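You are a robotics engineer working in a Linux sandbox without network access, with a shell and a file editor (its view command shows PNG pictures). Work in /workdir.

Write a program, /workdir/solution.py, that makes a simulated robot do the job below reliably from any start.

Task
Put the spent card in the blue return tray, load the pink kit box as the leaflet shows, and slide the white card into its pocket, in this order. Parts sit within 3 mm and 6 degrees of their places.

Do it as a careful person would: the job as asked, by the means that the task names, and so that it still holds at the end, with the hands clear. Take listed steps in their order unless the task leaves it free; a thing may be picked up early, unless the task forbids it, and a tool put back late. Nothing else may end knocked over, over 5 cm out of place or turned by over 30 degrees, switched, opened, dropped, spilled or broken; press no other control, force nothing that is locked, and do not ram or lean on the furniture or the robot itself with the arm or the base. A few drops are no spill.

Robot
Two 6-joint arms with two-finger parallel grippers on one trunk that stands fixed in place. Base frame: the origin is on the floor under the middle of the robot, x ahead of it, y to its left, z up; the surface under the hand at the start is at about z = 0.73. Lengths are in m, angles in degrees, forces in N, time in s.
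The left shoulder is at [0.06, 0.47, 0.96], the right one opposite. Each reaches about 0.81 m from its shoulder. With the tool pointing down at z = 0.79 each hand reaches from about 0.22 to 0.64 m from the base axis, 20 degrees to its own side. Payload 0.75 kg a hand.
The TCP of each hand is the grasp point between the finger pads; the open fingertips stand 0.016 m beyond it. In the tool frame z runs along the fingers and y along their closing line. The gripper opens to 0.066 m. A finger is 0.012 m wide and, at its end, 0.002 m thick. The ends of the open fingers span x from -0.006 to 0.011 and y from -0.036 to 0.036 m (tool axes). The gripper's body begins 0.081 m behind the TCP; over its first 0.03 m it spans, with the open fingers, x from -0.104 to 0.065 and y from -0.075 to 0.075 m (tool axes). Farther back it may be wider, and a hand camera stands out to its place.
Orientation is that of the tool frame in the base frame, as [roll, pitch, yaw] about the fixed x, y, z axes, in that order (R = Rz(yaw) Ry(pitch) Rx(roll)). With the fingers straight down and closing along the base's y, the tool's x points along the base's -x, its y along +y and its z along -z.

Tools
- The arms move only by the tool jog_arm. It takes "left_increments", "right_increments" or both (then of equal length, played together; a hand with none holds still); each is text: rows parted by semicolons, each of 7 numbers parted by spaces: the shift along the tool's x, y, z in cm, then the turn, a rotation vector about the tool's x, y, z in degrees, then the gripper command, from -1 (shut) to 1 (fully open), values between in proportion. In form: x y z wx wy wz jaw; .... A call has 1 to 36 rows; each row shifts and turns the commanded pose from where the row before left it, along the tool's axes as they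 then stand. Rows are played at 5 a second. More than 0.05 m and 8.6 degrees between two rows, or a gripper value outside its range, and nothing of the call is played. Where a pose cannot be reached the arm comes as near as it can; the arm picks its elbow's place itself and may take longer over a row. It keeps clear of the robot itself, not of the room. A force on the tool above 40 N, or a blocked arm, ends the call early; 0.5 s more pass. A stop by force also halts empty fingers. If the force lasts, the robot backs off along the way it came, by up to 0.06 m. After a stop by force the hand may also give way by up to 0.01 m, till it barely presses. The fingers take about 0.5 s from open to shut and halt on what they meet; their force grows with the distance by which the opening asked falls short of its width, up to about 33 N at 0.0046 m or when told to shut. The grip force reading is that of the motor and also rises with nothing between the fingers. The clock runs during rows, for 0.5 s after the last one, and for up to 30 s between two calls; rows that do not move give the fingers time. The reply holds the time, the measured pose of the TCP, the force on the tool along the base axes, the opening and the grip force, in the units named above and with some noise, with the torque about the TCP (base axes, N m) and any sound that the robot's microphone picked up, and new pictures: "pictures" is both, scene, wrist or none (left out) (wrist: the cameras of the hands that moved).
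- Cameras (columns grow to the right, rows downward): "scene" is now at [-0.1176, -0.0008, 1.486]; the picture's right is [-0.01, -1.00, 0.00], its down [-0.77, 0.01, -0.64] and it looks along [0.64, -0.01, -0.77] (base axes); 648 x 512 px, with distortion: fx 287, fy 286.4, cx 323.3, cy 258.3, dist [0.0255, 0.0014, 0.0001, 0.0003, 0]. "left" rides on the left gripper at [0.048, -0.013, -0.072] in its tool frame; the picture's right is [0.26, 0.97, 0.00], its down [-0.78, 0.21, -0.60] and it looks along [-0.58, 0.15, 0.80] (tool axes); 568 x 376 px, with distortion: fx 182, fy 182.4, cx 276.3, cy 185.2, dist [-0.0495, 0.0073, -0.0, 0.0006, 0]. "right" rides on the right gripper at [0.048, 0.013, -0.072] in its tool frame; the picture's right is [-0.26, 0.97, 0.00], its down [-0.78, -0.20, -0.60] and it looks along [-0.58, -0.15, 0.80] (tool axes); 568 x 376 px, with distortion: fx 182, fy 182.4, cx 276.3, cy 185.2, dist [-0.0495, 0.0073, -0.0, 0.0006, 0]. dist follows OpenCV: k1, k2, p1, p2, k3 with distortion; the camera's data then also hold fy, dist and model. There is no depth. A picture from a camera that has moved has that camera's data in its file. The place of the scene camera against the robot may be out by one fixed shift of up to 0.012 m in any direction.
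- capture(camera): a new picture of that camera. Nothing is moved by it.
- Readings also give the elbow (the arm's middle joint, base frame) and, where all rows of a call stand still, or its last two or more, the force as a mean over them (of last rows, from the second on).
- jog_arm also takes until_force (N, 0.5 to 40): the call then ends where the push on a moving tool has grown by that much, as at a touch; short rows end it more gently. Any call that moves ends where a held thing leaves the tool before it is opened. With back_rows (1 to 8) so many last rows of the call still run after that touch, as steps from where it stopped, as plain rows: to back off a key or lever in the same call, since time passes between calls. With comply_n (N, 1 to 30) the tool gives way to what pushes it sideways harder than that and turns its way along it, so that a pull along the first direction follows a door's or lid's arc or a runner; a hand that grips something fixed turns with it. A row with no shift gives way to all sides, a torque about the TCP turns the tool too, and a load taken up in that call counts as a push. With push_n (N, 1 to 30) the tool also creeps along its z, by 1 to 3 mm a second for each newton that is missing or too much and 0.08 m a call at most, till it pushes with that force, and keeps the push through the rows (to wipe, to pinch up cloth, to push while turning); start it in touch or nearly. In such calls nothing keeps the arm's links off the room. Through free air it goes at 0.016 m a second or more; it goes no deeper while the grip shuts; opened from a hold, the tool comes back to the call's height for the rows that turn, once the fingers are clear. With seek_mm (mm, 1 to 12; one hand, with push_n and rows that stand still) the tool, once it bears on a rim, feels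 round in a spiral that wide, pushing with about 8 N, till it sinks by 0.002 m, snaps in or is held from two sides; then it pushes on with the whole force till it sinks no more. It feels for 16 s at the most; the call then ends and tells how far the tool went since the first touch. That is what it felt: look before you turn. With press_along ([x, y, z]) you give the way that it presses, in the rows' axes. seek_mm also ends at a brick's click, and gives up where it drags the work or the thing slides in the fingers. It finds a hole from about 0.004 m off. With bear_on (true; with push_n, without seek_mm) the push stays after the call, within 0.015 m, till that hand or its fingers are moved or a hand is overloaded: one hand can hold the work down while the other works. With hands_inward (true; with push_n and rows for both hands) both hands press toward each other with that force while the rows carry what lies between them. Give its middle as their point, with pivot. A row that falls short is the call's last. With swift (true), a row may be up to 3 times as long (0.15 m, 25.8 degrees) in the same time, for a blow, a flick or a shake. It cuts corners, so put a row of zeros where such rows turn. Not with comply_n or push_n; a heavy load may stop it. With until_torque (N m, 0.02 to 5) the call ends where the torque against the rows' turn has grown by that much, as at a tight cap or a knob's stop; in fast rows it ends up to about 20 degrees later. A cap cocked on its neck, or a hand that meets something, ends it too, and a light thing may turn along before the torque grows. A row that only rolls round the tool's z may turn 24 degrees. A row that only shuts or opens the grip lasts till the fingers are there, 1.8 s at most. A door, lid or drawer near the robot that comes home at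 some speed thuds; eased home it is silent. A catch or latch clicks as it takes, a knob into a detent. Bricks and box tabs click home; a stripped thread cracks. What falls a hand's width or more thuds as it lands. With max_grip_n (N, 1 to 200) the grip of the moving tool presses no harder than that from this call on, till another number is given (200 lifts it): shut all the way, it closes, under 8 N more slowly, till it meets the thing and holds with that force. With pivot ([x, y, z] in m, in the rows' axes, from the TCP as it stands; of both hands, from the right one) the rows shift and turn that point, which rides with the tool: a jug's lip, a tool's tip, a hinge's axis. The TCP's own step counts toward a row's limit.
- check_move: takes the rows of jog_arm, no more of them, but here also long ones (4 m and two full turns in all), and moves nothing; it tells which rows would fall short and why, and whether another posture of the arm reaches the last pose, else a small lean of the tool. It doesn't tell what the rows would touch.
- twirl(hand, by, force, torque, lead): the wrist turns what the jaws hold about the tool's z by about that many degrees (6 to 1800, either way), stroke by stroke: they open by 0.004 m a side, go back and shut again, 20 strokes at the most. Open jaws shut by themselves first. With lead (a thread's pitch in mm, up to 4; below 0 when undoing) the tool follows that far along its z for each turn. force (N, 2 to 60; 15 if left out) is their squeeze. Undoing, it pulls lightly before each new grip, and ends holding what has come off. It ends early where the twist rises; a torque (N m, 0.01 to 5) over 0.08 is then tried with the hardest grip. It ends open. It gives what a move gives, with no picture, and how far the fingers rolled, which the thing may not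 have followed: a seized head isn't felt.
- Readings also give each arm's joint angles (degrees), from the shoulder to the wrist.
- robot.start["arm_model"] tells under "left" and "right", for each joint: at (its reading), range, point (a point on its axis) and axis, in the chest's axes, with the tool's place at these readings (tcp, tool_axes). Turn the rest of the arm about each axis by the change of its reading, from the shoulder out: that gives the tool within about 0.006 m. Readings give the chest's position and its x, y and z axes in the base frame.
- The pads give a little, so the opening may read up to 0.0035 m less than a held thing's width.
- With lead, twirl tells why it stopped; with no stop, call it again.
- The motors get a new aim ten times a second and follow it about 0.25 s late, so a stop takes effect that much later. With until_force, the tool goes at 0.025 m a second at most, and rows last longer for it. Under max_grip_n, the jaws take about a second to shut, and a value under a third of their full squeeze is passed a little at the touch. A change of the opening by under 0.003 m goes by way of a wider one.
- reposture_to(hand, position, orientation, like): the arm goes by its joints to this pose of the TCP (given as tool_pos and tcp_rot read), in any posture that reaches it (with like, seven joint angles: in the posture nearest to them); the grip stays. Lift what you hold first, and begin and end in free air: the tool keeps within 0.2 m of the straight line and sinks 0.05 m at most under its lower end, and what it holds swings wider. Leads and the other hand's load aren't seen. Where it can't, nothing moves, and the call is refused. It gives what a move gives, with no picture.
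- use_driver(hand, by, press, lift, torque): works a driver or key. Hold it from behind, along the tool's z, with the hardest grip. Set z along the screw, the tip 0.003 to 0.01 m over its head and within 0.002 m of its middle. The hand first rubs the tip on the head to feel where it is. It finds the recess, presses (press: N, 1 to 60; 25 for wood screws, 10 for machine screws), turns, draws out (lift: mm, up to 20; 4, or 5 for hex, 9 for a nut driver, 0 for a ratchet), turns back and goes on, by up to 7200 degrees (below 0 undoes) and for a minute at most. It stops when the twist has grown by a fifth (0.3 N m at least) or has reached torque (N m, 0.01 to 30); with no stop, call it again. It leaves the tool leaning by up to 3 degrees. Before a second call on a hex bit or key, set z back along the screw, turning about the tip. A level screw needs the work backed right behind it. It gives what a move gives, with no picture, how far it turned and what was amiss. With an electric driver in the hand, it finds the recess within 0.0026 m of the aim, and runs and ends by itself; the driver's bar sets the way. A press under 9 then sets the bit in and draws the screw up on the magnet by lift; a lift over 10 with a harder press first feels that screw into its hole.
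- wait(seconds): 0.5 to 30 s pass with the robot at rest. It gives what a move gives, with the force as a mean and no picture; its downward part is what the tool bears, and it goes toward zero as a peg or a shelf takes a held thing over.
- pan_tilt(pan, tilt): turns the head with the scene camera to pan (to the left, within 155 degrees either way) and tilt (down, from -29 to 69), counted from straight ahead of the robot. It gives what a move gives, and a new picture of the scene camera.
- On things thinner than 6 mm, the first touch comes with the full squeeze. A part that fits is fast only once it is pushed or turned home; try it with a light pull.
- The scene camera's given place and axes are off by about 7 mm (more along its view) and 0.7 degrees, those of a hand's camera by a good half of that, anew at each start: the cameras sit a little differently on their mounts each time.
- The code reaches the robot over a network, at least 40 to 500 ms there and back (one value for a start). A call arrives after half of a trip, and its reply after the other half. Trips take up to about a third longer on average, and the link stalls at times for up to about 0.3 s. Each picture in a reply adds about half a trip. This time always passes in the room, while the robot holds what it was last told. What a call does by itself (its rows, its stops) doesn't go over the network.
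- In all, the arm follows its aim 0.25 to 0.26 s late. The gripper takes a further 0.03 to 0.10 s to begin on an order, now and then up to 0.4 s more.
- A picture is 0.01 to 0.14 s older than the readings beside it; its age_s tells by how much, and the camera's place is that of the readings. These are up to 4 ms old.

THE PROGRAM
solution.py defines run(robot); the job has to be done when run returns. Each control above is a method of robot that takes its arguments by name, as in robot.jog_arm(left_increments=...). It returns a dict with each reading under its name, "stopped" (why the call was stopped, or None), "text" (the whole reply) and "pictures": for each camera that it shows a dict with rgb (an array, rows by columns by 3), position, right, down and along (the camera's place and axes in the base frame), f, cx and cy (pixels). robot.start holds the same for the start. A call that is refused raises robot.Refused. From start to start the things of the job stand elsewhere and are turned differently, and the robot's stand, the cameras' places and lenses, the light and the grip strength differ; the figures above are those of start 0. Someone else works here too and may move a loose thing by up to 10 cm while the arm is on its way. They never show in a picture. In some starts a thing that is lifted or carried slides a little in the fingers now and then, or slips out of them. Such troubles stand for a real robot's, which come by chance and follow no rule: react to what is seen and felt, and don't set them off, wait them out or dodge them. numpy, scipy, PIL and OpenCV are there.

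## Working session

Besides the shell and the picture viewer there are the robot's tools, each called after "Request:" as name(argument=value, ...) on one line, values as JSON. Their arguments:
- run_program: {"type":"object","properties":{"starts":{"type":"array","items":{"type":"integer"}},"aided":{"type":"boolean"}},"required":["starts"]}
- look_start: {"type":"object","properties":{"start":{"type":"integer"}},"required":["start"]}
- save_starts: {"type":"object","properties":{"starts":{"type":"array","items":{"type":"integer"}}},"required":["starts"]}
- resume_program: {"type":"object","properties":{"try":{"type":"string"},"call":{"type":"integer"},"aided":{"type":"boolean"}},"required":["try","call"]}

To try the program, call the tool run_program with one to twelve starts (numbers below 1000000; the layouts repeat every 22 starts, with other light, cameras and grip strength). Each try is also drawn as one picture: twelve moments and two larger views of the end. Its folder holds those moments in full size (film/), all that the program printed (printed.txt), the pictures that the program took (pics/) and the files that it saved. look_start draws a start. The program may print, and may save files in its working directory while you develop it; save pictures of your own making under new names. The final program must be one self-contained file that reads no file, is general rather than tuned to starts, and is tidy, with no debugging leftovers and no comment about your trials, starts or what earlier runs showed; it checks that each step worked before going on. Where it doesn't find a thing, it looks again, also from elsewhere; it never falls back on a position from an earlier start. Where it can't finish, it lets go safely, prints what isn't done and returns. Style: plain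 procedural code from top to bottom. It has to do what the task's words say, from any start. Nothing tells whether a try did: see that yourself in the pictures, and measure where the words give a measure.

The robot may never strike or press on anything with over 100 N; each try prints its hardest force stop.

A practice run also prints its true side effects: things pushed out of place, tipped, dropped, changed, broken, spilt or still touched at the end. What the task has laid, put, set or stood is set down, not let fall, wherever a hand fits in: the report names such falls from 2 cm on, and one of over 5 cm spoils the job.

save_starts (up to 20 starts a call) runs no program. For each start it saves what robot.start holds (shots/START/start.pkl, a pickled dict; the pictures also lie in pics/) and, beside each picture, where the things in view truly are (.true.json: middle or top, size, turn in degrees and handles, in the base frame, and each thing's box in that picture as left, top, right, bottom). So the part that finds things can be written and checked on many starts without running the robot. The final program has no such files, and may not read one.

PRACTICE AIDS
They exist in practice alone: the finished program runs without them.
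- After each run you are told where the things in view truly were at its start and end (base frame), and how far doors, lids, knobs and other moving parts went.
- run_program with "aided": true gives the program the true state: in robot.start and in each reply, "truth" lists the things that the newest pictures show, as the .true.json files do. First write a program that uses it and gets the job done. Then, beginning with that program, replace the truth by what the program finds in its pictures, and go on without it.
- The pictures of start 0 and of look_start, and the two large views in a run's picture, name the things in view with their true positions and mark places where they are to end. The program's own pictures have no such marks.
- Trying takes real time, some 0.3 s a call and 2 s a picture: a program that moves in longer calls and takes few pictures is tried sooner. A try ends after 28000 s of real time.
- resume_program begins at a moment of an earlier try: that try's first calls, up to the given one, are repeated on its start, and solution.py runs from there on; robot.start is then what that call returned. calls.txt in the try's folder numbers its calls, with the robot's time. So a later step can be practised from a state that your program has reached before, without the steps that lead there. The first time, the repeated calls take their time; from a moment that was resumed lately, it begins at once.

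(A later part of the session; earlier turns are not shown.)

```bash
cd /workdir && ls && wc -l src/*.py && cat src/10_base.py src/30_motion.py
```

```text
__pycache__
build.sh
dev
montage.py
p.sh
pics
pr.sh
runs
sb.sh
shots
solution.py
src
start0
tmp
  247 src/10_base.py
  383 src/20_edges.py
  447 src/30_motion.py
  147 src/40_find.py
  198 src/50_grasps.py
  306 src/55_survey.py
  232 src/60_steps.py
  106 src/70_run.py
 2066 total
"""Swap the card of the kit box and load the box as its leaflet shows.

Places are 4 x 4 poses in the box's frame: the origin is on the table under the middle of the box,
x points away from the robot, y to the left, z up. Both arms are calibrated against the box with
their own cameras, and every later picture of the box refines that.
"""
import itertools
import math

import cv2
import numpy as np
from scipy.ndimage import gaussian_filter1d
from scipy.sparse.csgraph import dijkstra

DEG = np.pi / 180
SAME = np.eye(4)
HANDS = ("right", "left")
SIDE = {"left": 1, "right": -1}
OTHER = {"left": "right", "right": "left"}

# The arms.
UPPER_ARM = np.array([0.05955, 0, 0.3])
FOREARM, HAND, REACH = 0.3, 0.1997, 0.603
JOINT_LOW = np.array([-130, -80, 12, -168, 8, -170]) * DEG
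JOINT_HIGH = np.array([130, 69.5, 165, 168, 122, 170]) * DEG
OPEN = 0.066
PAD = np.array([0.003, 0, 0.008])

# The box.
RIM, FOAM, SLOT_FLOOR = 0.187, 0.1056, 0.074
POCKET = (-0.152, 0, 0.14)
OUTER, RIM_INNER, INNER = (0.1486, 0.198), (0.1364, 0.182), (0.1328, 0.173)
SLOTS = (0.055, -0.055)
NESTS = {"pin": [(0.07, 0.11), (0, 0.11), (-0.07, 0.11)],
         "stopper": [(0.07, 0), (0, 0), (-0.07, 0)],
         "bump stop": [(0.04, -0.11), (-0.04, -0.11)]}
NEST_FLOOR = {"pin": 0.094, "stopper": 0.097, "bump stop": 0.094}
NEST_RADIUS = {"pin": 0.0158, "stopper": 0.0149, "bump stop": 0.0209}

world = {}
arms = {}
things = []
DICE = np.random.default_rng(0)


class Trouble(Exception):
    """A step did not work."""


class DeadEnd(Exception):
    """The job cannot be finished."""


def attempt(step, *arguments):
    """Do a step and tell whether it worked; if not, say why."""
    try:
        step(*arguments)
    except (Trouble, world["robot"].Refused) as trouble:
        print(f"Setback: {trouble}.")
        return False
    return True


# ---------------------------------------------------------------- poses and kinematics

def turn(axis, degrees):
    i, j = {"x": (1, 2), "y": (2, 0), "z": (0, 1)}[axis]
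    out = SAME.copy()
    out[i, i] = out[j, j] = math.cos(degrees * DEG)
    out[j, i] = math.sin(degrees * DEG)
    out[i, j] = -out[j, i]
    return out


def shift(x, y, z):
    out = SAME.copy()
    out[:3, 3] = x, y, z
    return out


def twist(v):
    """The pose of a shift and a rotation vector."""
    out = shift(*v[:3])
    out[:3, :3] = cv2.Rodrigues(np.array(v[3:], float))[0]
    return out


def untwist(pose):
    return np.r_[pose[:3, 3], cv2.Rodrigues(np.ascontiguousarray(pose[:3, :3]))[0].ravel()]


def inverse(pose):
    out = SAME.copy()
    out[:3, :3] = pose[:3, :3].T
    out[:3, 3] = -pose[:3, :3].T @ pose[:3, 3]
    return out


def apply(pose, points):
    return np.asarray(points, float) @ pose[:3, :3].T + pose[:3, 3]


def unit(v):
    return v / (np.linalg.norm(v, axis=-1, keepdims=True) + 1e-12)


def yaw_of(pose):
    return np.arctan2(pose[1, 0], pose[0, 0]) / DEG


def lean_of(pose):
    return np.arccos(np.clip(pose[2, 2], -1, 1)) / DEG


def pointing(heading, tilt):
    """The tool pointing down, then tilted forward along the heading."""
    return turn("z", heading) @ turn("y", 180 - tilt)


def blend(a, b, share):
    out = a @ twist(np.r_[0, 0, 0, untwist(inverse(a) @ b)[3:] * share])
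    out[:3, 3] = a[:3, 3] + share * (b[:3, 3] - a[:3, 3])
    return out


def chain(hand, q, root=SAME):
    """The tool's pose and the frames of the six joints at the angles q."""
    a = np.asarray(q) / DEG
    waist = root @ shift(*arms[hand]["shoulder"]) @ turn("z", a[0])
    upper = waist @ turn("y", a[1])
    elbow = upper @ shift(*UPPER_ARM) @ turn("y", a[2] - 90)
    fore = elbow @ shift(FOREARM, 0, 0) @ turn("x", a[3])
    wrist = fore @ turn("y", a[4])
    roll = wrist @ turn("x", a[5])
    return roll @ shift(HAND, 0, 0) @ turn("y", 90), (waist, upper, elbow, fore, wrist, roll)


def joint_twists(frames, about):
    """How each joint shifts the point `about` and turns it, as columns."""
    axes = np.array([f[:3, k] for f, k in zip(frames, (2, 1, 1, 0, 1, 0))])
    return np.vstack([np.cross(axes, about - np.array([f[:3, 3] for f in frames])).T, axes.T])


def solve_joints(hand, poses):
    """The joint angles of tool poses in the robot's frame; not numbers beyond the arm's reach."""
    x, y, z = np.moveaxis(poses[..., :3, 3] - HAND * poses[..., :3, 2] - arms[hand]["shoulder"], -1, 0)
    upper, crook = np.linalg.norm(UPPER_ARM), np.arctan2(UPPER_ARM[0], UPPER_ARM[2])
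    cos_bend = (x * x + y * y + z * z - upper ** 2 - FOREARM ** 2) / (2 * upper * FOREARM)
    bend, waist = np.arccos(np.where(np.abs(cos_bend) <= 1, cos_bend, np.nan)), np.arctan2(y, x)
    lift = np.arctan2(np.hypot(x, y), z) - crook - np.arctan2(FOREARM * np.sin(bend), upper + FOREARM * cos_bend)
    ahead, aside, up = np.moveaxis(poses[..., :3, :3], (-2, -1), (0, 1))
    ahead, aside = ahead * np.cos(waist) + aside * np.sin(waist), aside * np.cos(waist) - ahead * np.sin(waist)
    c, s = np.cos(lift + bend + crook), np.sin(lift + bend + crook)
    ahead, up = ahead * s + up * c, up * s - ahead * c
    return np.stack([waist, lift, bend + crook, np.arctan2(aside[2], -up[2]), np.arccos(np.clip(ahead[2], -1, 1)),
                     np.arctan2(ahead[1], -ahead[0])], -1)


def root_of(hand):
    return shift(*arms[hand]["cal"][:3]) @ world["base"]


def joint_errors(hand, q):
    cal = arms[hand]["cal"]
    return cal[3:9] + cal[9:15] * np.sin(q) + cal[15:21] * np.cos(q)


def true_chain(hand, q):
    return chain(hand, q + joint_errors(hand, q), root_of(hand))


def tool_of(hand):
    return true_chain(hand, arms[hand]["q"])[0]


def mount_of(hand):
    return twist(arms[hand]["cal"][21:]) @ arms[hand]["mount"]


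def postures(hand, poses):
    """The joint readings at which the tool truly is at these poses, and whether they are within the joints' ranges."""
    true = solve_joints(hand, inverse(root_of(hand)) @ poses)
    q = true - joint_errors(hand, true - joint_errors(hand, true))
    return q, ((q > JOINT_LOW) & (q < JOINT_HIGH)).all(-1)


def joints_for(hand, pose):
    q, reached = postures(hand, pose)
    return q if reached else None


def within_reach(hand, pose, reach=REACH):
    """The pose, drawn in toward the shoulder if the arm is too short for it."""
    w = pose[:3, 3] - HAND * pose[:3, 2] - apply(root_of(hand), arms[hand]["shoulder"])
    excess = np.hypot(w[0], w[1]) - np.sqrt(max(reach ** 2 - w[2] ** 2, 0))
    return shift(*(-max(excess, 0) * unit(w[:2])), 0) @ pose


def heading_to(hand, point):
    w = np.asarray(point[:2]) - apply(root_of(hand), arms[hand]["shoulder"])[:2]
    return np.arctan2(w[1], w[0]) / DEG


# ---------------------------------------------------------------- readings

def read_pose(reply, hand):
    roll, pitch, yaw = reply[hand + "_tcp_rot"]
    return shift(*reply[hand + "_tool_pos"]) @ turn("z", yaw) @ turn("y", pitch) @ turn("x", roll)


def note(reply):
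    """Keep a reply's readings. The tool's position is read finer than the joints, so it refines them."""
    for hand in HANDS:
        if hand + "_joint angles" not in reply:
            continue
        q = np.array(reply[hand + "_joint angles"])[[0, 1, 3, 4, 5, 6]] * DEG
        q[[0, 3, 5]] *= -SIDE[hand]
        tool, frames = chain(hand, q)
        jac = joint_twists(frames, tool[:3, 3])[:3]
        miss = np.array(reply[hand + "_tool_pos"]) - tool[:3, 3]
        arms[hand]["q"] = q + jac.T @ np.linalg.solve(jac @ jac.T + 0.03 * np.eye(3), miss)
        arms[hand].update(width=reply[hand + "_grip_width"], joints=list(reply[hand + "_joint angles"]))
    return reply


def camera_pose(picture):
    u, _, v = np.linalg.svd(np.column_stack([picture["right"], picture["down"], picture["along"]]))
    out = shift(*picture["position"])
    out[:3, :3] = u @ v
    return out


def begin(robot):
    start = robot.start
    world.clear()
    world.update(robot=robot, base=np.eye(4), unseen=0.105, setbacks=0)
    things.clear()
    for hand in HANDS:
        pose = read_pose(start, hand)
        picture = robot.capture(camera=hand)["pictures"][hand]
        arms[hand] = dict(shoulder=np.array([0.06, 0.47 * SIDE[hand], 0.96]), command=pose, jaw=1.0,
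                          mount=inverse(pose) @ camera_pose(picture), cal=np.zeros(27), prior=np.zeros(27),
                          doubt=np.diag(CAL_SPREAD ** 2), sights=[], settled=False, held=None, lag=np.zeros((2, 6)),
                          unsure=True)
    note(start)


# ---------------------------------------------------------------- things and clearance

# A thing's own frame is at the middle of its foot. Plates are long in x and thin in y.
SIZES = {"pin": (0.03, 0.03, 0.05), "stopper": (0.031, 0.027, 0.034), "bump stop": (0.04, 0.04, 0.046),
         "divider": (0.262, 0.003, 0.096), "spent card": (0.21, 0.001, 0.074), "white card": (0.21, 0.001, 0.074),
         "tray": (0.235, 0.11, 0.045), "stand": (0.17, 0.15, 0.03)}
COUNTS = {"pin": 3, "stopper": 3, "bump stop": 2, "divider": 2, "spent card": 1, "white card": 1}
# The parts are stacks of round pieces: radius, foot, top. A stopper's first piece is a hexagon.
PIECES = {"pin": [(0.015, 0, 0.007), (0.01, 0.007, 0.05)], "stopper": [(0.0135, 0, 0.012), (0.0118, 0.012, 0.034)],
          "bump stop": [(0.02, 0, 0.03), (0.004, 0.03, 0.046)]}


def size_of(thing):
    return np.array(SIZES[thing["kind"]])


def pose_of(thing):
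    return tool_of(thing["hand"]) @ thing["pose"] if thing["at"] == "hand" else thing["pose"]


def middle_of(thing):
    return apply(pose_of(thing), size_of(thing) * (0, 0, 0.5))


def at_box(thing):
    return (np.abs(middle_of(thing)[:2]) < np.array(OUTER) + 0.01).all()


def count_of(kind):
    return sum(thing["kind"] == kind for thing in things)


def the(kind):
    return next(thing for thing in things if thing["kind"] == kind)


def add(kind, pose):
    things.append(dict(kind=kind, pose=pose, at="rest"))
    return things[-1]


def lose(thing):
    """Strike a thing that is no longer where it was, and note where to begin the search for it."""
    world["lost at"] = middle_of(thing)
    things[:] = [t for t in things if t is not thing]
    for arm in arms.values():
        if arm["held"] is thing:
            arm["held"] = None


def corners(size):
    return np.array(list(itertools.product((-0.5, 0.5), (-0.5, 0.5), (0, 1)))) * size


def skin(low, high, step=0.012):
    """Points all over the faces of a block."""
    grid = np.array(list(itertools.product(*[np.linspace(a, b, int(np.ceil((b - a) / step)) + 1) for a, b in zip(low, high)])))
    return grid[(np.isclose(grid, low) | np.isclose(grid, high)).any(1)]


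def block(low, high, pose=SAME):
    low, high = np.array(low, float), np.array(high, float)
    return inverse(pose @ shift(*(low + high) / 2)), (high - low) / 2


BODY_BLOCKS = [((-0.02, -0.074, -0.1), (0.02, 0.074, -0.08)), ((-0.03, -0.035, -0.1), (0.032, 0.035, -0.085)),
               ((-0.04, -0.02, -0.135), (0.015, 0.02, -0.1)), ((-0.11, -0.022, -0.137), (-0.04, 0.022, -0.096))]
BODY = np.vstack([skin(*b) for b in BODY_BLOCKS])
WRIST = skin((-0.025, -0.033, -0.035), (0.07, 0.033, 0.035), 0.02)
FORE = np.vstack([skin((-0.11, -0.033, -0.035), (0, 0.033, 0.03), 0.025), skin((-0.3, -0.02, -0.02), (-0.11, 0.02, 0.02), 0.04)])
UPPER = skin((-0.04, -0.05, 0), (0.09, 0.05, 0.34), 1)
LENS = skin((-0.009, -0.009, -0.018), (0.009, 0.009, 0), 0.009)
FINGER = np.array([(x, y, z) for z in np.r_[0.016:-0.076:-0.0065] for x in
                   np.linspace(np.interp(-z, (-0.016, 0.055, 0.076), (-0.002, -0.027, -0.02)),
                               np.interp(-z, (-0.016, 0.035, 0.05, 0.062, 0.076), (0.009, 0.018, 0.03, 0.023, 0.02)), 3)
                   for y in (np.interp(-z, (-0.016, 0.06), (0, 0.006)), np.interp(-z, (-0.016, 0.035), (0.002, 0.0235)))])


def stacked(blocks):
    return np.array([b[0] for b in blocks]), np.array([b[1] for b in blocks])


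def box_walls():
    return [block(*b, half) for half in (np.eye(4), turn("z", 180)) for b in (
        ((INNER[0], -OUTER[1], 0), (OUTER[0], OUTER[1], RIM)), ((-OUTER[0], RIM_INNER[1], 0), (OUTER[0], OUTER[1], RIM)),
        ((-OUTER[0], INNER[1], 0), (OUTER[0], OUTER[1], RIM - 0.012)))]


def fixtures():
    """The table with what may stand on it unseen, the box on its track, the leaflet and the robot's own plate."""
    return box_walls() + [
        block((-1, -2, -1), (1, 2, world["unseen"])), block((-0.195, -0.215, 0), (0.2, 0.215, 0.042)),
        block((-0.17, -0.205, 0), (0.17, 0.205, 0.07)), block((-0.14, -0.19, 0), (0.14, 0.19, FOAM)),
        block((-0.16, -0.114, 0.133), (-0.148, 0.114, 0.182)), block((0.19, -0.23, 0), (0.5, 0.23, 0.6)),
        block((-1, -1, 0), (0.182, 1, 0.872), world["base"])]


def blocks_of(thing, pose):
    x, y, z = size_of(thing) * (0.5, 0.5, 1)
    if thing["kind"] == "tray":
        return [block(*b, pose @ half) for half in (np.eye(4), turn("z", 180))
                for b in (((x - 0.006, -y, 0), (x, y, z)), ((-x, y - 0.006, 0), (x, y, z)))]
    if thing["kind"] in NESTS:
        return [block((-0.9 * r, -0.9 * r, low), (0.9 * r, 0.9 * r, high), pose) for r, low, high in PIECES[thing["kind"]]]
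    return [block((-x, -y, 0), (x, y, z), pose)]


def arm_blocks(hand):
    tool, frames = true_chain(hand, arms[hand]["q"])
    return [block(*b, tool) for b in BODY_BLOCKS] + [
        block((-0.03, -0.057, -0.08), (0.065, 0.057, 0.016), tool), block(WRIST.min(0), WRIST.max(0), frames[4]),
        block(FORE.min(0), FORE.max(0), frames[3])]


def obstacles(hand, but=()):
    """All that an arm and what it holds must keep clear of; with no hand named, all but the arms."""
    blocks = fixtures() + (arm_blocks(OTHER[hand]) if hand else [])
    for thing in things:
        if not (hand and thing is arms[hand]["held"]) and not any(thing is t for t in but):
            blocks += blocks_of(thing, pose_of(thing))
    return stacked(blocks)


def distance(points, blocks, most=0.06):
    """The least distance between points and blocks, up to a limit; below zero where they overlap."""
    frames, halves = blocks
    points = np.ascontiguousarray(points.T)
    low, high = points.min(1), points.max(1)
    away = np.abs(frames[:, :3, :3] @ (low + high) / 2 + frames[:, :3, 3]) - halves
    near = (away - np.abs(frames[:, :3, :3]) @ (high - low) / 2).max(1) < most
    if not near.any():
        return most
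    gap = np.abs(frames[near, :3, :3] @ points + frames[near, :3, 3:]) - halves[near, :, None]
    deepest = gap.max(1).min()
    return deepest if deepest < 0 else min(np.sqrt(np.square(np.maximum(gap, 0)).sum(1).min()), most)


def clearance(hand, q, width, blocks, load=None, nimble=1, least=0.06):
    """How near the arm comes to the blocks at these joint readings, if nearer than least.

    load are points that ride with the tool; the fingers' distance counts nimble times.
    """
    if q is None:
        return -1.0
    tool, frames = true_chain(hand, q)
    finger = FINGER + [0, width / 2, 0]
    groups = [apply(tool, np.vstack([finger, finger * [1, -1, 1]])),
              apply(tool, np.vstack([BODY, apply(mount_of(hand), LENS)])),
              np.vstack([apply(frames[4], WRIST), apply(frames[3], FORE)])]
    for points, factor in zip(groups + ([] if load is None else [apply(tool, load)]), (nimble, 1, 1, 1)):
        least = min(least, distance(points, blocks, least / factor) * factor)
        if least < 0:
            break
    return least


def load_of(hand):
    held = arms[hand]["held"]
    if held is None:
        return None
    x, y, z = size_of(held) * (0.5, 0.5, 1)
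    return apply(held["pose"], skin((-x, -y, 0), (x, y, z)))


# ---------------------------------------------------------------- moving

MOST_LAG = np.array([0.4, 1.2, 1.0, 0.7, 0.6, 0.7]) * DEG


def lag_of(hand, q):
    """How far friction and weight keep each joint off its command, after a turn forward and after a turn back."""
    held = arms[hand]["held"]
    reach = UPPER_ARM[0] * np.cos(q[1]) + UPPER_ARM[2] * np.sin(q[1]) + FOREARM * np.sin(q[1] + q[2])
    load = 0.25 * (held is not None and "card" not in held["kind"])
    usual = [[-0.1, 2.8 * reach - 0.85 + load, -0.2, -0.1, 0.1, -0.1], [0.1, 5.6 * reach + load, 0.45, 0.1, 0.45, 0.1]]
    return np.array(usual) * DEG + arms[hand]["lag"]


def heed(reply):
    """Keep a move's readings, and strike what has slipped out of a hand."""
    note(reply)
    for hand in HANDS:
        if f"({hand} hand): the held thing left" in (reply["stopped"] or "") and arms[hand]["held"] is not None:
            lose(arms[hand]["held"])
    return reply


def reset_command(hand):
    """Rows count from the commanded pose, which no reading tells; so command the pose in which the arm rests as it is."""
    arm, robot = arms[hand], world["robot"]
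    arm["command"] = pose = chain(hand, arm["q"] - lag_of(hand, arm["q"]).mean(0))[0]
    angles = [np.arctan2(pose[2, 1], pose[2, 2]) / DEG, np.arcsin(-pose[2, 0]) / DEG, yaw_of(pose)]
    try:
        reply = heed(robot.reposture_to(hand=hand, position=pose[:3, 3].tolist(), orientation=np.array(angles).tolist(), like=arm["joints"]))
        arm["unsure"] = bool(reply["stopped"])
    except robot.Refused:
        arm["unsure"] = True
    #DBG dbg('  reset', hand, arm["unsure"])
    if arm["unsure"]:
        arm["command"] = chain(hand, arm["q"])[0]


def play(hand, commands, rest=0):
    """Send the arm through these joint commands."""
    arm, rows = arms[hand], []
    pose = arm["command"]
    for q in commands:
        goal = chain(hand, q)[0]
        step = untwist(inverse(pose) @ goal)
        count = int(max(np.linalg.norm(step[:3]) / 0.045, np.linalg.norm(step[3:]) / (8 * DEG))) + 1
        for k in range(count):
            after = blend(pose, goal, 1 / (count - k))
            rows.append(untwist(inverse(pose) @ after) * np.repeat([100, 1 / DEG], 3))
            pose = after
    rows += [np.zeros(6)] * rest
    for k in range(0, len(rows), 36):
        text = "; ".join(" ".join(f"{v:.5f}" for v in (*row, arm["jaw"])) for row in rows[k:k + 36])
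        reply = heed(world["robot"].jog_arm(**{hand + "_increments": text}))
        arm["unsure"] |= "out of reach" in reply["text"]
        if reply["stopped"]:
            for each in arms.values():
                each["unsure"] = True
            raise Trouble(f"the {hand} arm {reply['stopped']}")
    arm["command"] = pose


def follow(hand, path, rest=0):
    """Go through these joint readings. Each joint trails its command, so that leads by as much; what is left over is learned."""
    arm = arms[hand]
    if arm["unsure"]:
        reset_command(hand)
    command, last, commands, way = solve_joints(hand, arm["command"]), arm["q"], [], np.zeros(6)
    command = last if np.isnan(command).any() else command
    for q in path:
        moving = np.abs(q - last) > 0.07 * DEG
        way = np.where(moving, np.sign(q - last), way)
        command = np.where(moving, q - np.where(way > 0, *lag_of(hand, q)), command)
        command[2] = max(command[2], JOINT_LOW[2] + DEG)
        last = np.where(moving, q, last)
        commands.append(command)
    play(hand, commands, rest)
    shares = np.where([way > 0, way < 0], [0.6, 0.8, 0.7, 0.6, 0.6, 0.6], [0.45, 0.1, 0.35, 0.45, 0.45, 0.45])
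    #DBG arm['miss'] = (arm["q"] - last) / DEG * (way != 0)
    arm["lag"] = np.clip(arm["lag"] + shares * (arm["q"] - last) * (way != 0), -MOST_LAG, MOST_LAG)


def straight(hand, start, goal, step):
    """The joint readings along a straight line of the tool, or None if it leaves the arm's range."""
    move = untwist(inverse(start) @ goal)
    count = int(max(np.linalg.norm(move[:3]) / step, np.linalg.norm(move[3:]) / (step * 200 * DEG))) + 1
    path = [joints_for(hand, within_reach(hand, blend(start, goal, (k + 1) / count), REACH + 0.002)) for k in range(count)]
    return None if any(q is None for q in path) else path


def glide(hand, goal, step=0.008, rest=1):
    """Move the tool along a straight line, by so much a row."""
    path = straight(hand, tool_of(hand), goal, step)
    if path is None:
        raise Trouble(f"the {hand} arm does not reach")
    follow(hand, path, rest)


def steer(hand, goal, points):
    """Take these points of the tool a short way to where the goal has them.

    Waist and elbow move in jerks, so they keep still and the wrist makes up for them, if that tilts the tool but little.
    """
    start, free = arms[hand]["q"], [1, 3, 4, 5]
    q, weights = start.copy(), np.r_[np.tile([1, 1, 0.4], len(points)), [0.01] * 3]
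    for _ in range(3):
        tool, frames = true_chain(hand, q)
        now = apply(tool, points)
        slope = np.vstack([joint_twists(frames, point)[:3] for point in now] + [joint_twists(frames, now[0])[3:]])
        miss = np.r_[(apply(goal, points) - now).ravel(), untwist(goal @ inverse(tool))[3:]]
        q[free] += np.linalg.lstsq(slope[:, free] * weights[:, None], miss * weights, rcond=None)[0]
    far = np.linalg.norm(apply(goal, points) - apply(tool_of(hand), points), axis=1).max() > 0.03
    tilted = np.linalg.norm(miss[-3:]) > (3.5 if len(points) == 1 else 1.5) * DEG
    #DBG dbg('    steer', 'far' * int(far), 'tilt %.1f' % (np.linalg.norm(miss[-3:]) / DEG), 'el %.0f' % (q[2] / DEG))
    if far or tilted or np.abs(miss * weights).max() > 0.0008 or (q < JOINT_LOW).any() or (q > JOINT_HIGH).any():
        glide(hand, goal, 0.005)
    else:
        follow(hand, sweep(start, q, 0.005), rest=1)


def miss_of(hand, goal, points):
    return apply(tool_of(hand), points) - apply(goal, points)


def settle(hand, goal, points, tolerance):
    """Correct the pose till these points of the tool are within the tolerance of where they should be; height matters less.

    Gives how far off they are left. Being held up by something is not learned as friction.
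    """
    lag = arms[hand]["lag"]
    for tries in range(4):
        #DBG dbg('    settle', miss_of(hand, goal, points).ravel() * 1e3)
        miss = np.linalg.norm(miss_of(hand, goal, points) * [1, 1, 0.3], axis=1).max()
        if miss < tolerance * (1 + 0.25 * tries) or tries == 3:
            break
        steer(hand, goal, points)
    miss = np.abs(miss_of(hand, goal, points)).max()
    if miss > 0.003:
        arms[hand]["lag"] = lag
    return miss


def descend(hand, goal, points):
    """Lower the tool slowly toward a pose where it may meet something."""
    lag = arms[hand]["lag"]
    for _ in range(2):
        steer(hand, goal, points)
        if miss_of(hand, goal, points)[:, 2].max() < 0.002:
            return
    arms[hand]["lag"] = lag


def rise(hand, height):
    """Lift the tool straight up."""
    goal = shift(0, 0, height) @ tool_of(hand)
    for _ in range(3):
        if goal[2, 3] - tool_of(hand)[2, 3] > 0.008:
            glide(hand, goal)


def span(a, b):
    """Roughly how far the hand's parts move between two postures."""
    return np.linalg.norm((b - a) * (0.65, 0.65, 0.5, 0.2, 0.22, 0.16), axis=-1)


def sweep(a, b, step=0.04):
    count = int(span(a, b) / step) + 1
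    return [a + (b - a) * (k + 1) / count for k in range(count)]


def ways_out(hand, pose):
    """Postures a little way back and up from a pose."""
    found = []
    for back, up in itertools.product((0, 0.03, 0.07), (0, 0.015, 0.04, 0.08, 0.13, 0.2)):
        q = joints_for(hand, within_reach(hand, shift(0, 0, up) @ pose @ shift(0, 0, -back), REACH - 0.002))
        if q is not None and q[4] > 14 * DEG and back + up:
            found.append(q)
    return found


def route(hand, end, blocks, margin):
    """The shortest way to a posture through a roadmap, with this margin wherever the two ends leave room for it."""
    arm = arms[hand]
    load, width = load_of(hand), max(arm["width"], (arm["jaw"] + 1) / 2 * OPEN)
    ends = np.array([arm["q"], end])
    room = np.array([clearance(hand, q, width, blocks, load) for q in ends])

    def spare(q):
        gap = clearance(hand, q, width, blocks, load)
        return gap if gap >= min(margin, *(room * 0.7 - 0.001 - 0.3 * np.maximum(-room, 0) + 0.1 * span(ends, q))) else None

    def walk(a, b):
        if any(spare(a + (b - a) * share) is None for share in (0.5, 0.25, 0.75)):
            return None
        share, path, length = 0, [a], span(a, b) + 1e-9
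        while share < 1:
            gap = spare(path[-1])
            if gap is None:
                return None
            share = min(share + np.clip(min(gap, 0.015 + span(ends, path[-1]).min() / 2), 0.01, 0.045) / length, 1)
            path.append(a + (b - a) * share)
        return path[1:]

    shares = DICE.random((70, 1)) + DICE.normal(size=(70, 6)) * 0.25
    aloft = ends[0] + np.clip(shares, 0, 1) * (ends[1] - ends[0]) + DICE.normal(size=(70, 6)) * 10 * DEG
    aloft[:, 1] -= DICE.random(70) * 55 * DEG
    aloft[:, 2] += DICE.random(70) * 35 * DEG
    nodes = ways_out(hand, tool_of(hand)) + ways_out(hand, true_chain(hand, end)[0]) + list(np.clip(aloft, JOINT_LOW + 10 * DEG, JOINT_HIGH - 5 * DEG))
    nodes = np.array(list(ends) + [q for q in nodes if spare(q) is not None])
    # A load is best carried low and over the table.
    x, _, z = np.array([true_chain(hand, q)[0][:3, 3] for q in nodes]).T
    risk = (load is not None) * (np.clip((-0.19 - x) / 0.04, 0, 2) + 5 * np.maximum(z - 0.25, 0))
    cost, legs = span(nodes[:, None], nodes) * (1 + risk + risk[:, None]) + 0.01, {}
    for _ in range(600):
        after = dijkstra(cost, indices=1, return_predecessors=True)[1]
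        if after[0] < 0:
            break
        a, path = 0, []
        while a != 1:
            b = after[a]
            if (a, b) not in legs:
                legs[a, b] = walk(nodes[a], nodes[b])
            if legs[a, b] is None:
                cost[a, b] = cost[b, a] = np.inf
                break
            a, path = b, path + legs[a, b]
        else:
            return path
    return None


def travel(hand, goal, but=()):
    """Go to a pose by a way that keeps well clear of everything."""
    end = joints_for(hand, goal)
    if end is None:
        raise Trouble(f"the {hand} arm does not reach")
    arms[hand]["lag"] = arms[hand]["lag"] * 0.7
    for margin in (0.028, 0.018, 0.01):
        path = route(hand, end, obstacles(hand, but), margin)
        if path is not None:
            return follow(hand, path, rest=2)
    raise Trouble(f"the {hand} arm finds no clear way")


def grip(hand, width, rest=4):
    """Open or shut the fingers to this width."""
    arms[hand]["jaw"] = float(np.clip(2 * width / OPEN - 1, -1, 1))
    play(hand, [], rest)


def home_pose(hand):
    return world["base"] @ shift(0.33, 0.5 * SIDE[hand], 1.08) @ pointing(0, 0)


def go_home(hand):
    if np.linalg.norm(tool_of(hand)[:3, 3] - home_pose(hand)[:3, 3]) > 0.03:
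        travel(hand, home_pose(hand))


def get_ready():
    """Clear the head's view, find the box, and calibrate both arms on it."""
    for hand in HANDS:
        follow(hand, sweep(arms[hand]["q"], joints_for(hand, home_pose(hand))), rest=1)
    find_box()
    for hand in HANDS:
        s, seen, fingers = SIDE[hand], 0, 0
        for x, y, z, swing, tilt, roll in ((-0.1, 0.08, 0.29, 0, 0, 0), (-0.12, 0.12, 0.28, 0, -12, 50),
                                           (-0.16, 0.02, 0.28, -35, 22, -25), (-0.05, 0.08, 0.27, 35, 25, 20),
                                           (-0.02, 0.03, 0.26, 0, 40, 0), (-0.1, 0.16, 0.27, 10, 5, -45)):
            pose = shift(x, s * y, z) @ pointing(heading_to(hand, (x, s * y)) + s * swing, tilt) @ turn("z", s * roll)
            travel(hand, within_reach(hand, pose, 0.59))
            view = hand_view(hand)
            if fingers < 2:
                fingers += sight_fingers(hand, view)
                view["pose"] = tool_of(hand) @ mount_of(hand)
            seen += sight_box(hand, view, rough=seen < 3)
        if seen < 4 or not fingers:
            raise Trouble(f"the {hand} camera does not make out the box")
        arms[hand]["settled"] = True
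        calibrate(hand)
        go_home(hand)
```

```bash
cd /workdir && cat src/50_grasps.py src/70_run.py
```

```text
# ---------------------------------------------------------------- choosing grasps

# Where each kind is gripped: along it, how high, its width there, and what speaks against that place.
HOLDS = {"pin": [(0, 0.027, 0.02, 0), (0, 0.034, 0.02, 2), (0, 0.042, 0.02, 8)],
         "stopper": [(0, 0.0245, 0.024, 0), (0, 0.028, 0.024, 5)],
         "bump stop": [(0, 0.023, 0.04, 0), (0, 0.041, 0.008, 7)],
         "divider": [(-x, z, 0.003, 40 * x + cost) for x in (0, 0.03, 0.055, 0.075, 0.095, 0.11) for z, cost in ((0.066, 0), (0.08, 5))],
         "spent card": [(-x, z, 0.001, 25 * x + cost) for x in (0, 0.03, 0.06, 0.08, 0.095) for z, cost in ((0.059, 0), (0.065, 5))]}
HOLDS["white card"] = HOLDS["spent card"]
TILTS = (0, 8, 16, 24, 32, 39, 46, 53, 59, 65, 72, -16, -32)
SIDE_TILTS = (46, 53, 60, 75, 90, 105, 120, 135, 150)
SYMMETRY = {"pin": 10, "bump stop": 10, "stopper": 60, "divider": 180, "spent card": 180, "white card": 180}
LIFTS = {"pin": 0.022, "stopper": 0.022, "bump stop": 0.022, "divider": 0.05, "white card": 0.05, "spent card": 0.06}
LYING = {"pin": 96.6, "stopper": 94, "bump stop": 90}
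SPINS = np.array([turn("z", spin) for spin in range(360)])
# Where the hand does not fit in, a thing that has entered its place is let go this much short of the bottom.
SHORT = {"pin": (0, 0.006), "stopper": (0, 0.004), "bump stop": (0, 0.006), "divider": (0, 0.008, 0.016),
         "white card": (0, 0.012), "spent card": (0,)}
NO_GOOD, DETOUR = -100, 8


def grasps_of(kind, fallen):
    """All the ways to hold that kind, each with the thing's pose in the tool's frame. After a setback, others get a turn."""
    spare = 0.042 if fallen and kind not in NESTS else 0.018
    ways = [(shift(x, 0, z) @ pointing(0, tilt) @ shift(*-PAD), width, spare, cost + (tilt / 40) ** 2 + (tilt < 0))
            for x, z, width, cost in HOLDS[kind] for tilt in TILTS if kind in ("pin", "bump stop") or tilt >= 0]
    shallow = shift(*-PAD) @ shift(0, 0, -0.0035)
    if kind in NESTS:
        _, z, width, cost = HOLDS[kind][-1]
        ways += [(shift(0, 0, z) @ pointing(0, tilt) @ shallow, width, 0.018, cost + 6) for tilt in (50, 53, 55, 57, 60)]
    if fallen and kind in NESTS:
        (_, z, width, _), length = HOLDS[kind][0], SIZES[kind][2]
        ways += [(shift(0, 0, z - 0.003 * (tilt > 60)) @ pointing(0, s * tilt) @ shallow, width, 0.012, 2.5)
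                 for tilt in SIDE_TILTS for s in (1, -1)]
        ways += [(shift(0, 0, length / 2) @ turn("x", s) @ pointing(0, 0) @ shallow, length, 0.012, 5) for s in (90, -90)]
    grasps, solid = [], stacked(blocks_of(dict(kind=kind), np.eye(4)))
    for hand, (tool, width, spare, cost) in itertools.product(HANDS, ways):
        if distance(apply(tool, np.vstack([BODY, apply(mount_of(hand), LENS)])), solid, 0.01) > 0.003:
            back = next(b for b in np.r_[0.035:0.2:0.005] if distance(apply(tool, FINGER * [1, 0, 1] - [0, 0, b]), solid) > 0.014)
            grasps += [dict(hand=hand, kind=kind, pose=inverse(turn("z", spin) @ tool), width=width, opening=width + spare,
                            back=back, cost=cost + DICE.random() * world["setbacks"])
                       for spin in (range(0, 60, 10) if kind == "stopper" else (0,))]
    return sorted(grasps, key=lambda grasp: grasp["cost"])


def comfort(q):
    """How well the arm can steer in this posture, and how far it is from its joints' limits: zero at best."""
    a = q.T / DEG
    cramped = np.maximum([(42 - a[2]) / 8, (30 - a[2]) / 2, (30 - a[4]) / 7, (a[4] - 100) / 8, (a[1] - 61) / 3], 0)
    return -np.square(cramped).sum(0) - (a[3] / 110) ** 4 - (a[5] / 125) ** 4 - (a[3] / 150) ** 2 - (a[5] / 150) ** 2


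def drawn_back(tools, way):
    """Tool poses drawn back by so much, partly along the fingers and partly upward."""
    direction = unit((tools[..., 2, :3] - [0, 0, 1]) * [1, 0, 1])
    out = tools.copy()
    out[..., :3, 3] += way * (tools[..., :3, :3] @ direction[..., None])[..., 0]
    return out


def best_tool(grasp, place, blocks):
    """The merit of the best tool pose that has the thing at the place, and that pose. The ways up and back count too.

    A thing that is already in the hand is given some slack.
    """
    hand, slack = grasp["hand"], grasp.get("at") == "hand"
    if place["at"] == "hand":
        others_half = block((-1, -0.5, 0), (1, 0.008, 1), shift(0, place["pose"][1, 3], 0) @ turn("z", 90 - 90 * SIDE[hand]))
        blocks = stacked(list(zip(*blocks)) + [others_half])
    tools = place["pose"] @ SPINS[::SYMMETRY[grasp["kind"]]] @ inverse(grasp["pose"])
    q, reached = postures(hand, np.array([tools, shift(0, 0, place["lift"] * (not slack)) @ tools, drawn_back(tools, grasp["back"])]))
    ease = np.where(reached.all(0) & (tools[:, 2, 2] < 0.1), np.minimum(comfort(q[0]), comfort(q[1])), NO_GOOD)
    best, least = (NO_GOOD / 2, None), -0.004 if slack else 0.0025
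    for k in np.argsort(-ease):
        if ease[k] <= best[0]:
            break
        gap = 0.012
        for posture in q[:, k]:
            if gap > least:
                gap = clearance(hand, posture, grasp["opening"], blocks, None, 2.5, gap)
        merit = ease[k] - ((0.012 - gap) * 330) ** 2
        if gap > least and merit > best[0]:
            best = merit, tools[k]
    return best if best[1] is not None else (NO_GOOD, None)


def place_of(thing):
    if thing["at"] == "hand":
        return dict(pose=pose_of(thing), lift=0, at="hand", giver=thing["hand"])
    over_rim = (RIM + 0.012 - thing["pose"][2, 3]) * (thing["kind"] not in NESTS and at_box(thing))
    return dict(pose=thing["pose"], lift=max(LIFTS[thing["kind"]], over_rim), at=thing["at"])


def lying(kind, heading):
    return turn("z", heading) @ turn("y", LYING[kind]) @ turn("z", 30)


def attitudes_of(kind):
    """The ways in which a part may come to rest: upright, on its side, and on its head."""
    headlong = [turn("z", heading) @ turn("y", 135) for heading in range(0, 360, 30)] if kind == "bump stop" else [turn("x", 180)]
    return [SAME] + [lying(kind, heading) for heading in range(0, 360, 15)] + headlong


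def resting(kind, attitude, point):
    """The pose of a part in this attitude with its middle over the point and its lowest edge at the point's level."""
    lowest = min(z * attitude[2, 2] - radius * np.sin(lean_of(attitude) * DEG) for radius, *ends in PIECES[kind] for z in ends)
    return shift(*(point - np.r_[attitude[:2, 2] * SIZES[kind][2] / 2, lowest])) @ attitude


def meeting_pose():
    return world["base"] @ shift(0.35, 0, 1.0) @ turn("z", 90)


def spots_for(kind, fallen):
    """Where a thing may change hands or be gripped anew: the air for plates, else free places on the insert or the table.

    Places near the table's edge count for less.
    """
    if kind not in NESTS:
        return [dict(pose=meeting_pose(), lift=0, at="hand", giver=hand, cost=0) for hand in HANDS]
    points = [(x, y, 0.003) for x in (-0.065, -0.125) for y in (-0.33, -0.4)] + [(-0.23, y, 0) for y in (-0.35, -0.43, -0.51)]
    points += [(-0.228, y, 0) for y in (0, 0.06, -0.06, 0.12, -0.12, 0.18, -0.18, -0.26, 0.28)]
    points += [(x, y, FOAM) for x in (-0.035, 0.035, -0.07, 0) for y in SLOTS]
    taken = [middle_of(t)[:2] for t in things if t["at"] == "rest"]
    points = [np.array(p) for p in points if all(np.linalg.norm(p[:2] - other) > 0.06 for other in taken)]
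    poses = [shift(*p) for p in points]
    if fallen:
        poses += [resting(kind, lying(kind, heading), p) for p in points[:1] + [p for p in points if abs(p[1]) < 0.07][:2]
                  for heading in range(0, 360, 60)]
    return [dict(pose=pose, lift=0.025, at="rest", cost=4 * (pose[0, 3] < -0.18)) for pose in poses]


def ends_at(goal):
    """The poses in which a thing may be let go at the goal. At the end of its reach, a hand may lean a part its way."""
    ends = [dict(goal, pose=shift(0, 0, short) @ goal["pose"], lift=goal["lift"] - short, short=short, cost=3 * k)
            for k, short in enumerate(SHORT[goal["kind"]])]
    for hand in HANDS * (goal["kind"] in NESTS):
        heading = turn("z", heading_to(hand, goal["pose"][:3, 3]))
        ends.append(dict(ends[1], pose=ends[1]["pose"] @ heading @ turn("y", -7) @ heading.T, giver=hand, cost=10))
    return ends


def plan(choice, goal, fallen):
    """The first leg of the best way to the goal for one of these things, or None.

    It gives the thing, the grasp, the tool's pose and where the leg ends. For a thing that is best carried on
    as it is held, the grasp is the thing itself and the pose is that at the leg's end.
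    """
    kind, held = goal["kind"], choice[0] if choice[0]["at"] == "hand" else None
    goals = ends_at(goal)
    # Where the hand does not fit over a plate, the closing fingers may lean it over in its slot.
    leans = (0, 13, -13) if fallen and kind not in NESTS and not held else (0,)
    places = [dict(place_of(thing), pose=pose_of(thing) @ turn("x", lean)) for lean in leans for thing in choice]
    choice, places = choice * len(leans), places + goals + spots_for(kind, fallen)
    blocks = [obstacles(None, [thing]) for thing in choice] + [obstacles(None, [held])] * len(places)
    grasps, memo = grasps_of(kind, fallen), {}
    offered = held and np.linalg.norm(pose_of(held)[:3, 3] - meeting_pose()[:3, 3]) < 0.04

    def tool_at(g, p):
        if (g, p) not in memo:
            memo[g, p] = best_tool(grasps[g], places[p], blocks[p])
        return memo[g, p]

    def leg(a, b, least):
        best = least, None, None
        if held and a == 0 and places[b].get("giver", held["hand"]) == held["hand"]:
            merit, tool = best_tool(held, places[b], blocks[b])
            if merit > least:
                best = merit, held, tool
        for g, grasp in enumerate(grasps if a or offered or not held else []):
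            if -grasp["cost"] <= best[0]:
                break
            if (places[a].get("giver") != grasp["hand"] and places[b].get("giver", grasp["hand"]) == grasp["hand"]
                    and tool_at(g, b)[0] - grasp["cost"] > best[0]):
                merit = tool_at(g, a)[0] + tool_at(g, b)[0] - grasp["cost"]
                if merit > best[0]:
                    best = merit, grasp, tool_at(g, a)[1]
        return best

    worth, waiting = np.full(len(places), NO_GOOD * 0.9), list(range(len(choice), len(places)))
    worth[len(choice):][:len(goals)], best = [DETOUR - end["cost"] for end in goals], (NO_GOOD * 0.9, None)
    while waiting:
        b = max(waiting, key=lambda p: worth[p])
        waiting.remove(b)
        for a in range(len(choice)):
            merit, grasp, tool = leg(a, b, best[0] + 0.3 - worth[b] + DETOUR)
            if grasp is not None:
                best = worth[b] - DETOUR + merit, (choice[a], grasp, tool, places[b])
        for a in (p for p in waiting if places[p]["at"] != "goal"):
            onward = worth[b] - DETOUR - places[a]["cost"]
            merit, grasp, _ = leg(a, b, max(worth[a], best[0] + DETOUR + 1) - onward)
            if grasp is not None:
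                worth[a] = onward + merit
                #DBG places[a]['next'] = grasp, places[b]
    #DBG world['merit'] = best[0]
    return best[1]




# ---------------------------------------------------------------- the job

def goals_in_order():
    """What goes where, in the leaflet's order; far nests before near ones."""
    goals = [dict(kind="spent card")]
    goals += [dict(kind=kind, pose=shift(x, y, NEST_FLOOR[kind]), lift=FOAM - NEST_FLOOR[kind] + 0.012)
              for kind in NESTS for x, y in NESTS[kind]]
    goals += [dict(kind="divider", pose=shift(0, y, SLOT_FLOOR), lift=0.124) for y in SLOTS[::-1]]
    goals.append(dict(kind="white card", pose=shift(*POCKET) @ turn("y", -3) @ turn("z", 90), lift=0.06))
    return [dict(goal, at="goal", thing=None) for goal in goals]


def find_missing(goal):
    """Look for what has been lost from sight."""
    for kind in NESTS:
        while count_of(kind) < COUNTS[kind]:
            search_part(kind)
            #DBG tell(kind)
    if goal["kind"] == "spent card":
        survey_blue("tray", "right", find_tray)
        goal.update(tray_place())
    if count_of(goal["kind"]) < COUNTS[goal["kind"]]:
        search_plate(goal["kind"])


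def choice_for(kind):
    """The things of a kind to go on with: the one in a hand, else one that is in the way in the box, else any."""
    waiting = [thing for thing in things if thing["kind"] == kind and thing["at"] != "goal"]
    return [t for t in waiting if t["at"] == "hand"] or [t for t in waiting if at_box(t)] or waiting


def advance(goal):
    """Do the next step toward a goal: take a thing, pass it on, or put it down."""
    find_missing(goal)
    kind, choice = goal["kind"], choice_for(goal["kind"])
    fallen = any(lean_of(pose_of(thing)) > 12 for thing in choice)
    leg = plan(choice, goal, fallen) or (not fallen and plan(choice, goal, True))
    if not leg:
        raise Trouble(f"no hand can bring the {kind} to its place")
    thing, grasp, tool, place = leg
    #DBG dbg('PLAN', kind, fmt(pose_of(thing)), '%.1f' % world['merit'], grasp['hand'], 'carry' if grasp is thing else 'take', apply(inverse(grasp['pose']), PAD) * 1e3, fmt(tool), '->', place['at'], fmt(place['pose']))
    if grasp is not thing:
        take(thing, grasp, tool)
    elif place["at"] == "hand":
        hover(thing["hand"], place, tool)
        check_hold(thing["hand"])
    elif kind == "spent card":
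        lay_card(thing["hand"], tool, goal)
    else:
        put(thing["hand"], place, tool, goal)
    #DBG if goal["thing"]: tell(kind)


def take_stock():
    """After a setback, see whether the hands still hold what they held."""
    world["unseen"] = 0
    for hand in HANDS:
        if arms[hand]["held"] is not None:
            attempt(grip, hand, 0, 2)
        if arms[hand]["held"] is not None and not attempt(check_hold, hand) and arms[hand]["width"] < 0.0008:
            lose(arms[hand]["held"])


def achieve(goal):
    """Work toward a goal till it is reached or too much has gone wrong."""
    world["setbacks"] = 0
    for _ in range(40):
        if not attempt(advance, goal):
            #DBG dbg('SETBACK', next(r['t'] for r in reversed(_LOG) if r.get('t'))); tell(goal["kind"])
            world["setbacks"] += 1
            take_stock()
        if goal["thing"] is not None:
            return
        if world["setbacks"] == 9:
            break
    raise DeadEnd(f"the {goal['kind']} does not get to its place")


def survey():
    survey_blue("stand", "left", find_stand)
    survey_blue("tray", "right", find_tray)
    survey_parts()
    #DBG [dbg(t['kind'], fmt(t['pose'])) for t in things]


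def run(robot):
    goals = goals_in_order()
    begin(robot)
    add("spent card", IN_POCKET)
    try:
        for step in (get_ready, survey):
            if not attempt(step) and not attempt(step):
                raise DeadEnd("the things of the job cannot be made out")
        for goal in goals:
            achieve(goal)
    except DeadEnd as end:
        print(f"Giving up: {end}.")
    world["unseen"] = 0
    for hand in HANDS:
        if arms[hand]["held"] is not None:
            attempt(set_aside, hand)
        attempt(go_home, hand)
    undone = [goal["kind"] for goal in goals if goal["thing"] is None]
    print(f"Not in place: {', '.join(undone)}." if undone else "The job is done.")
```

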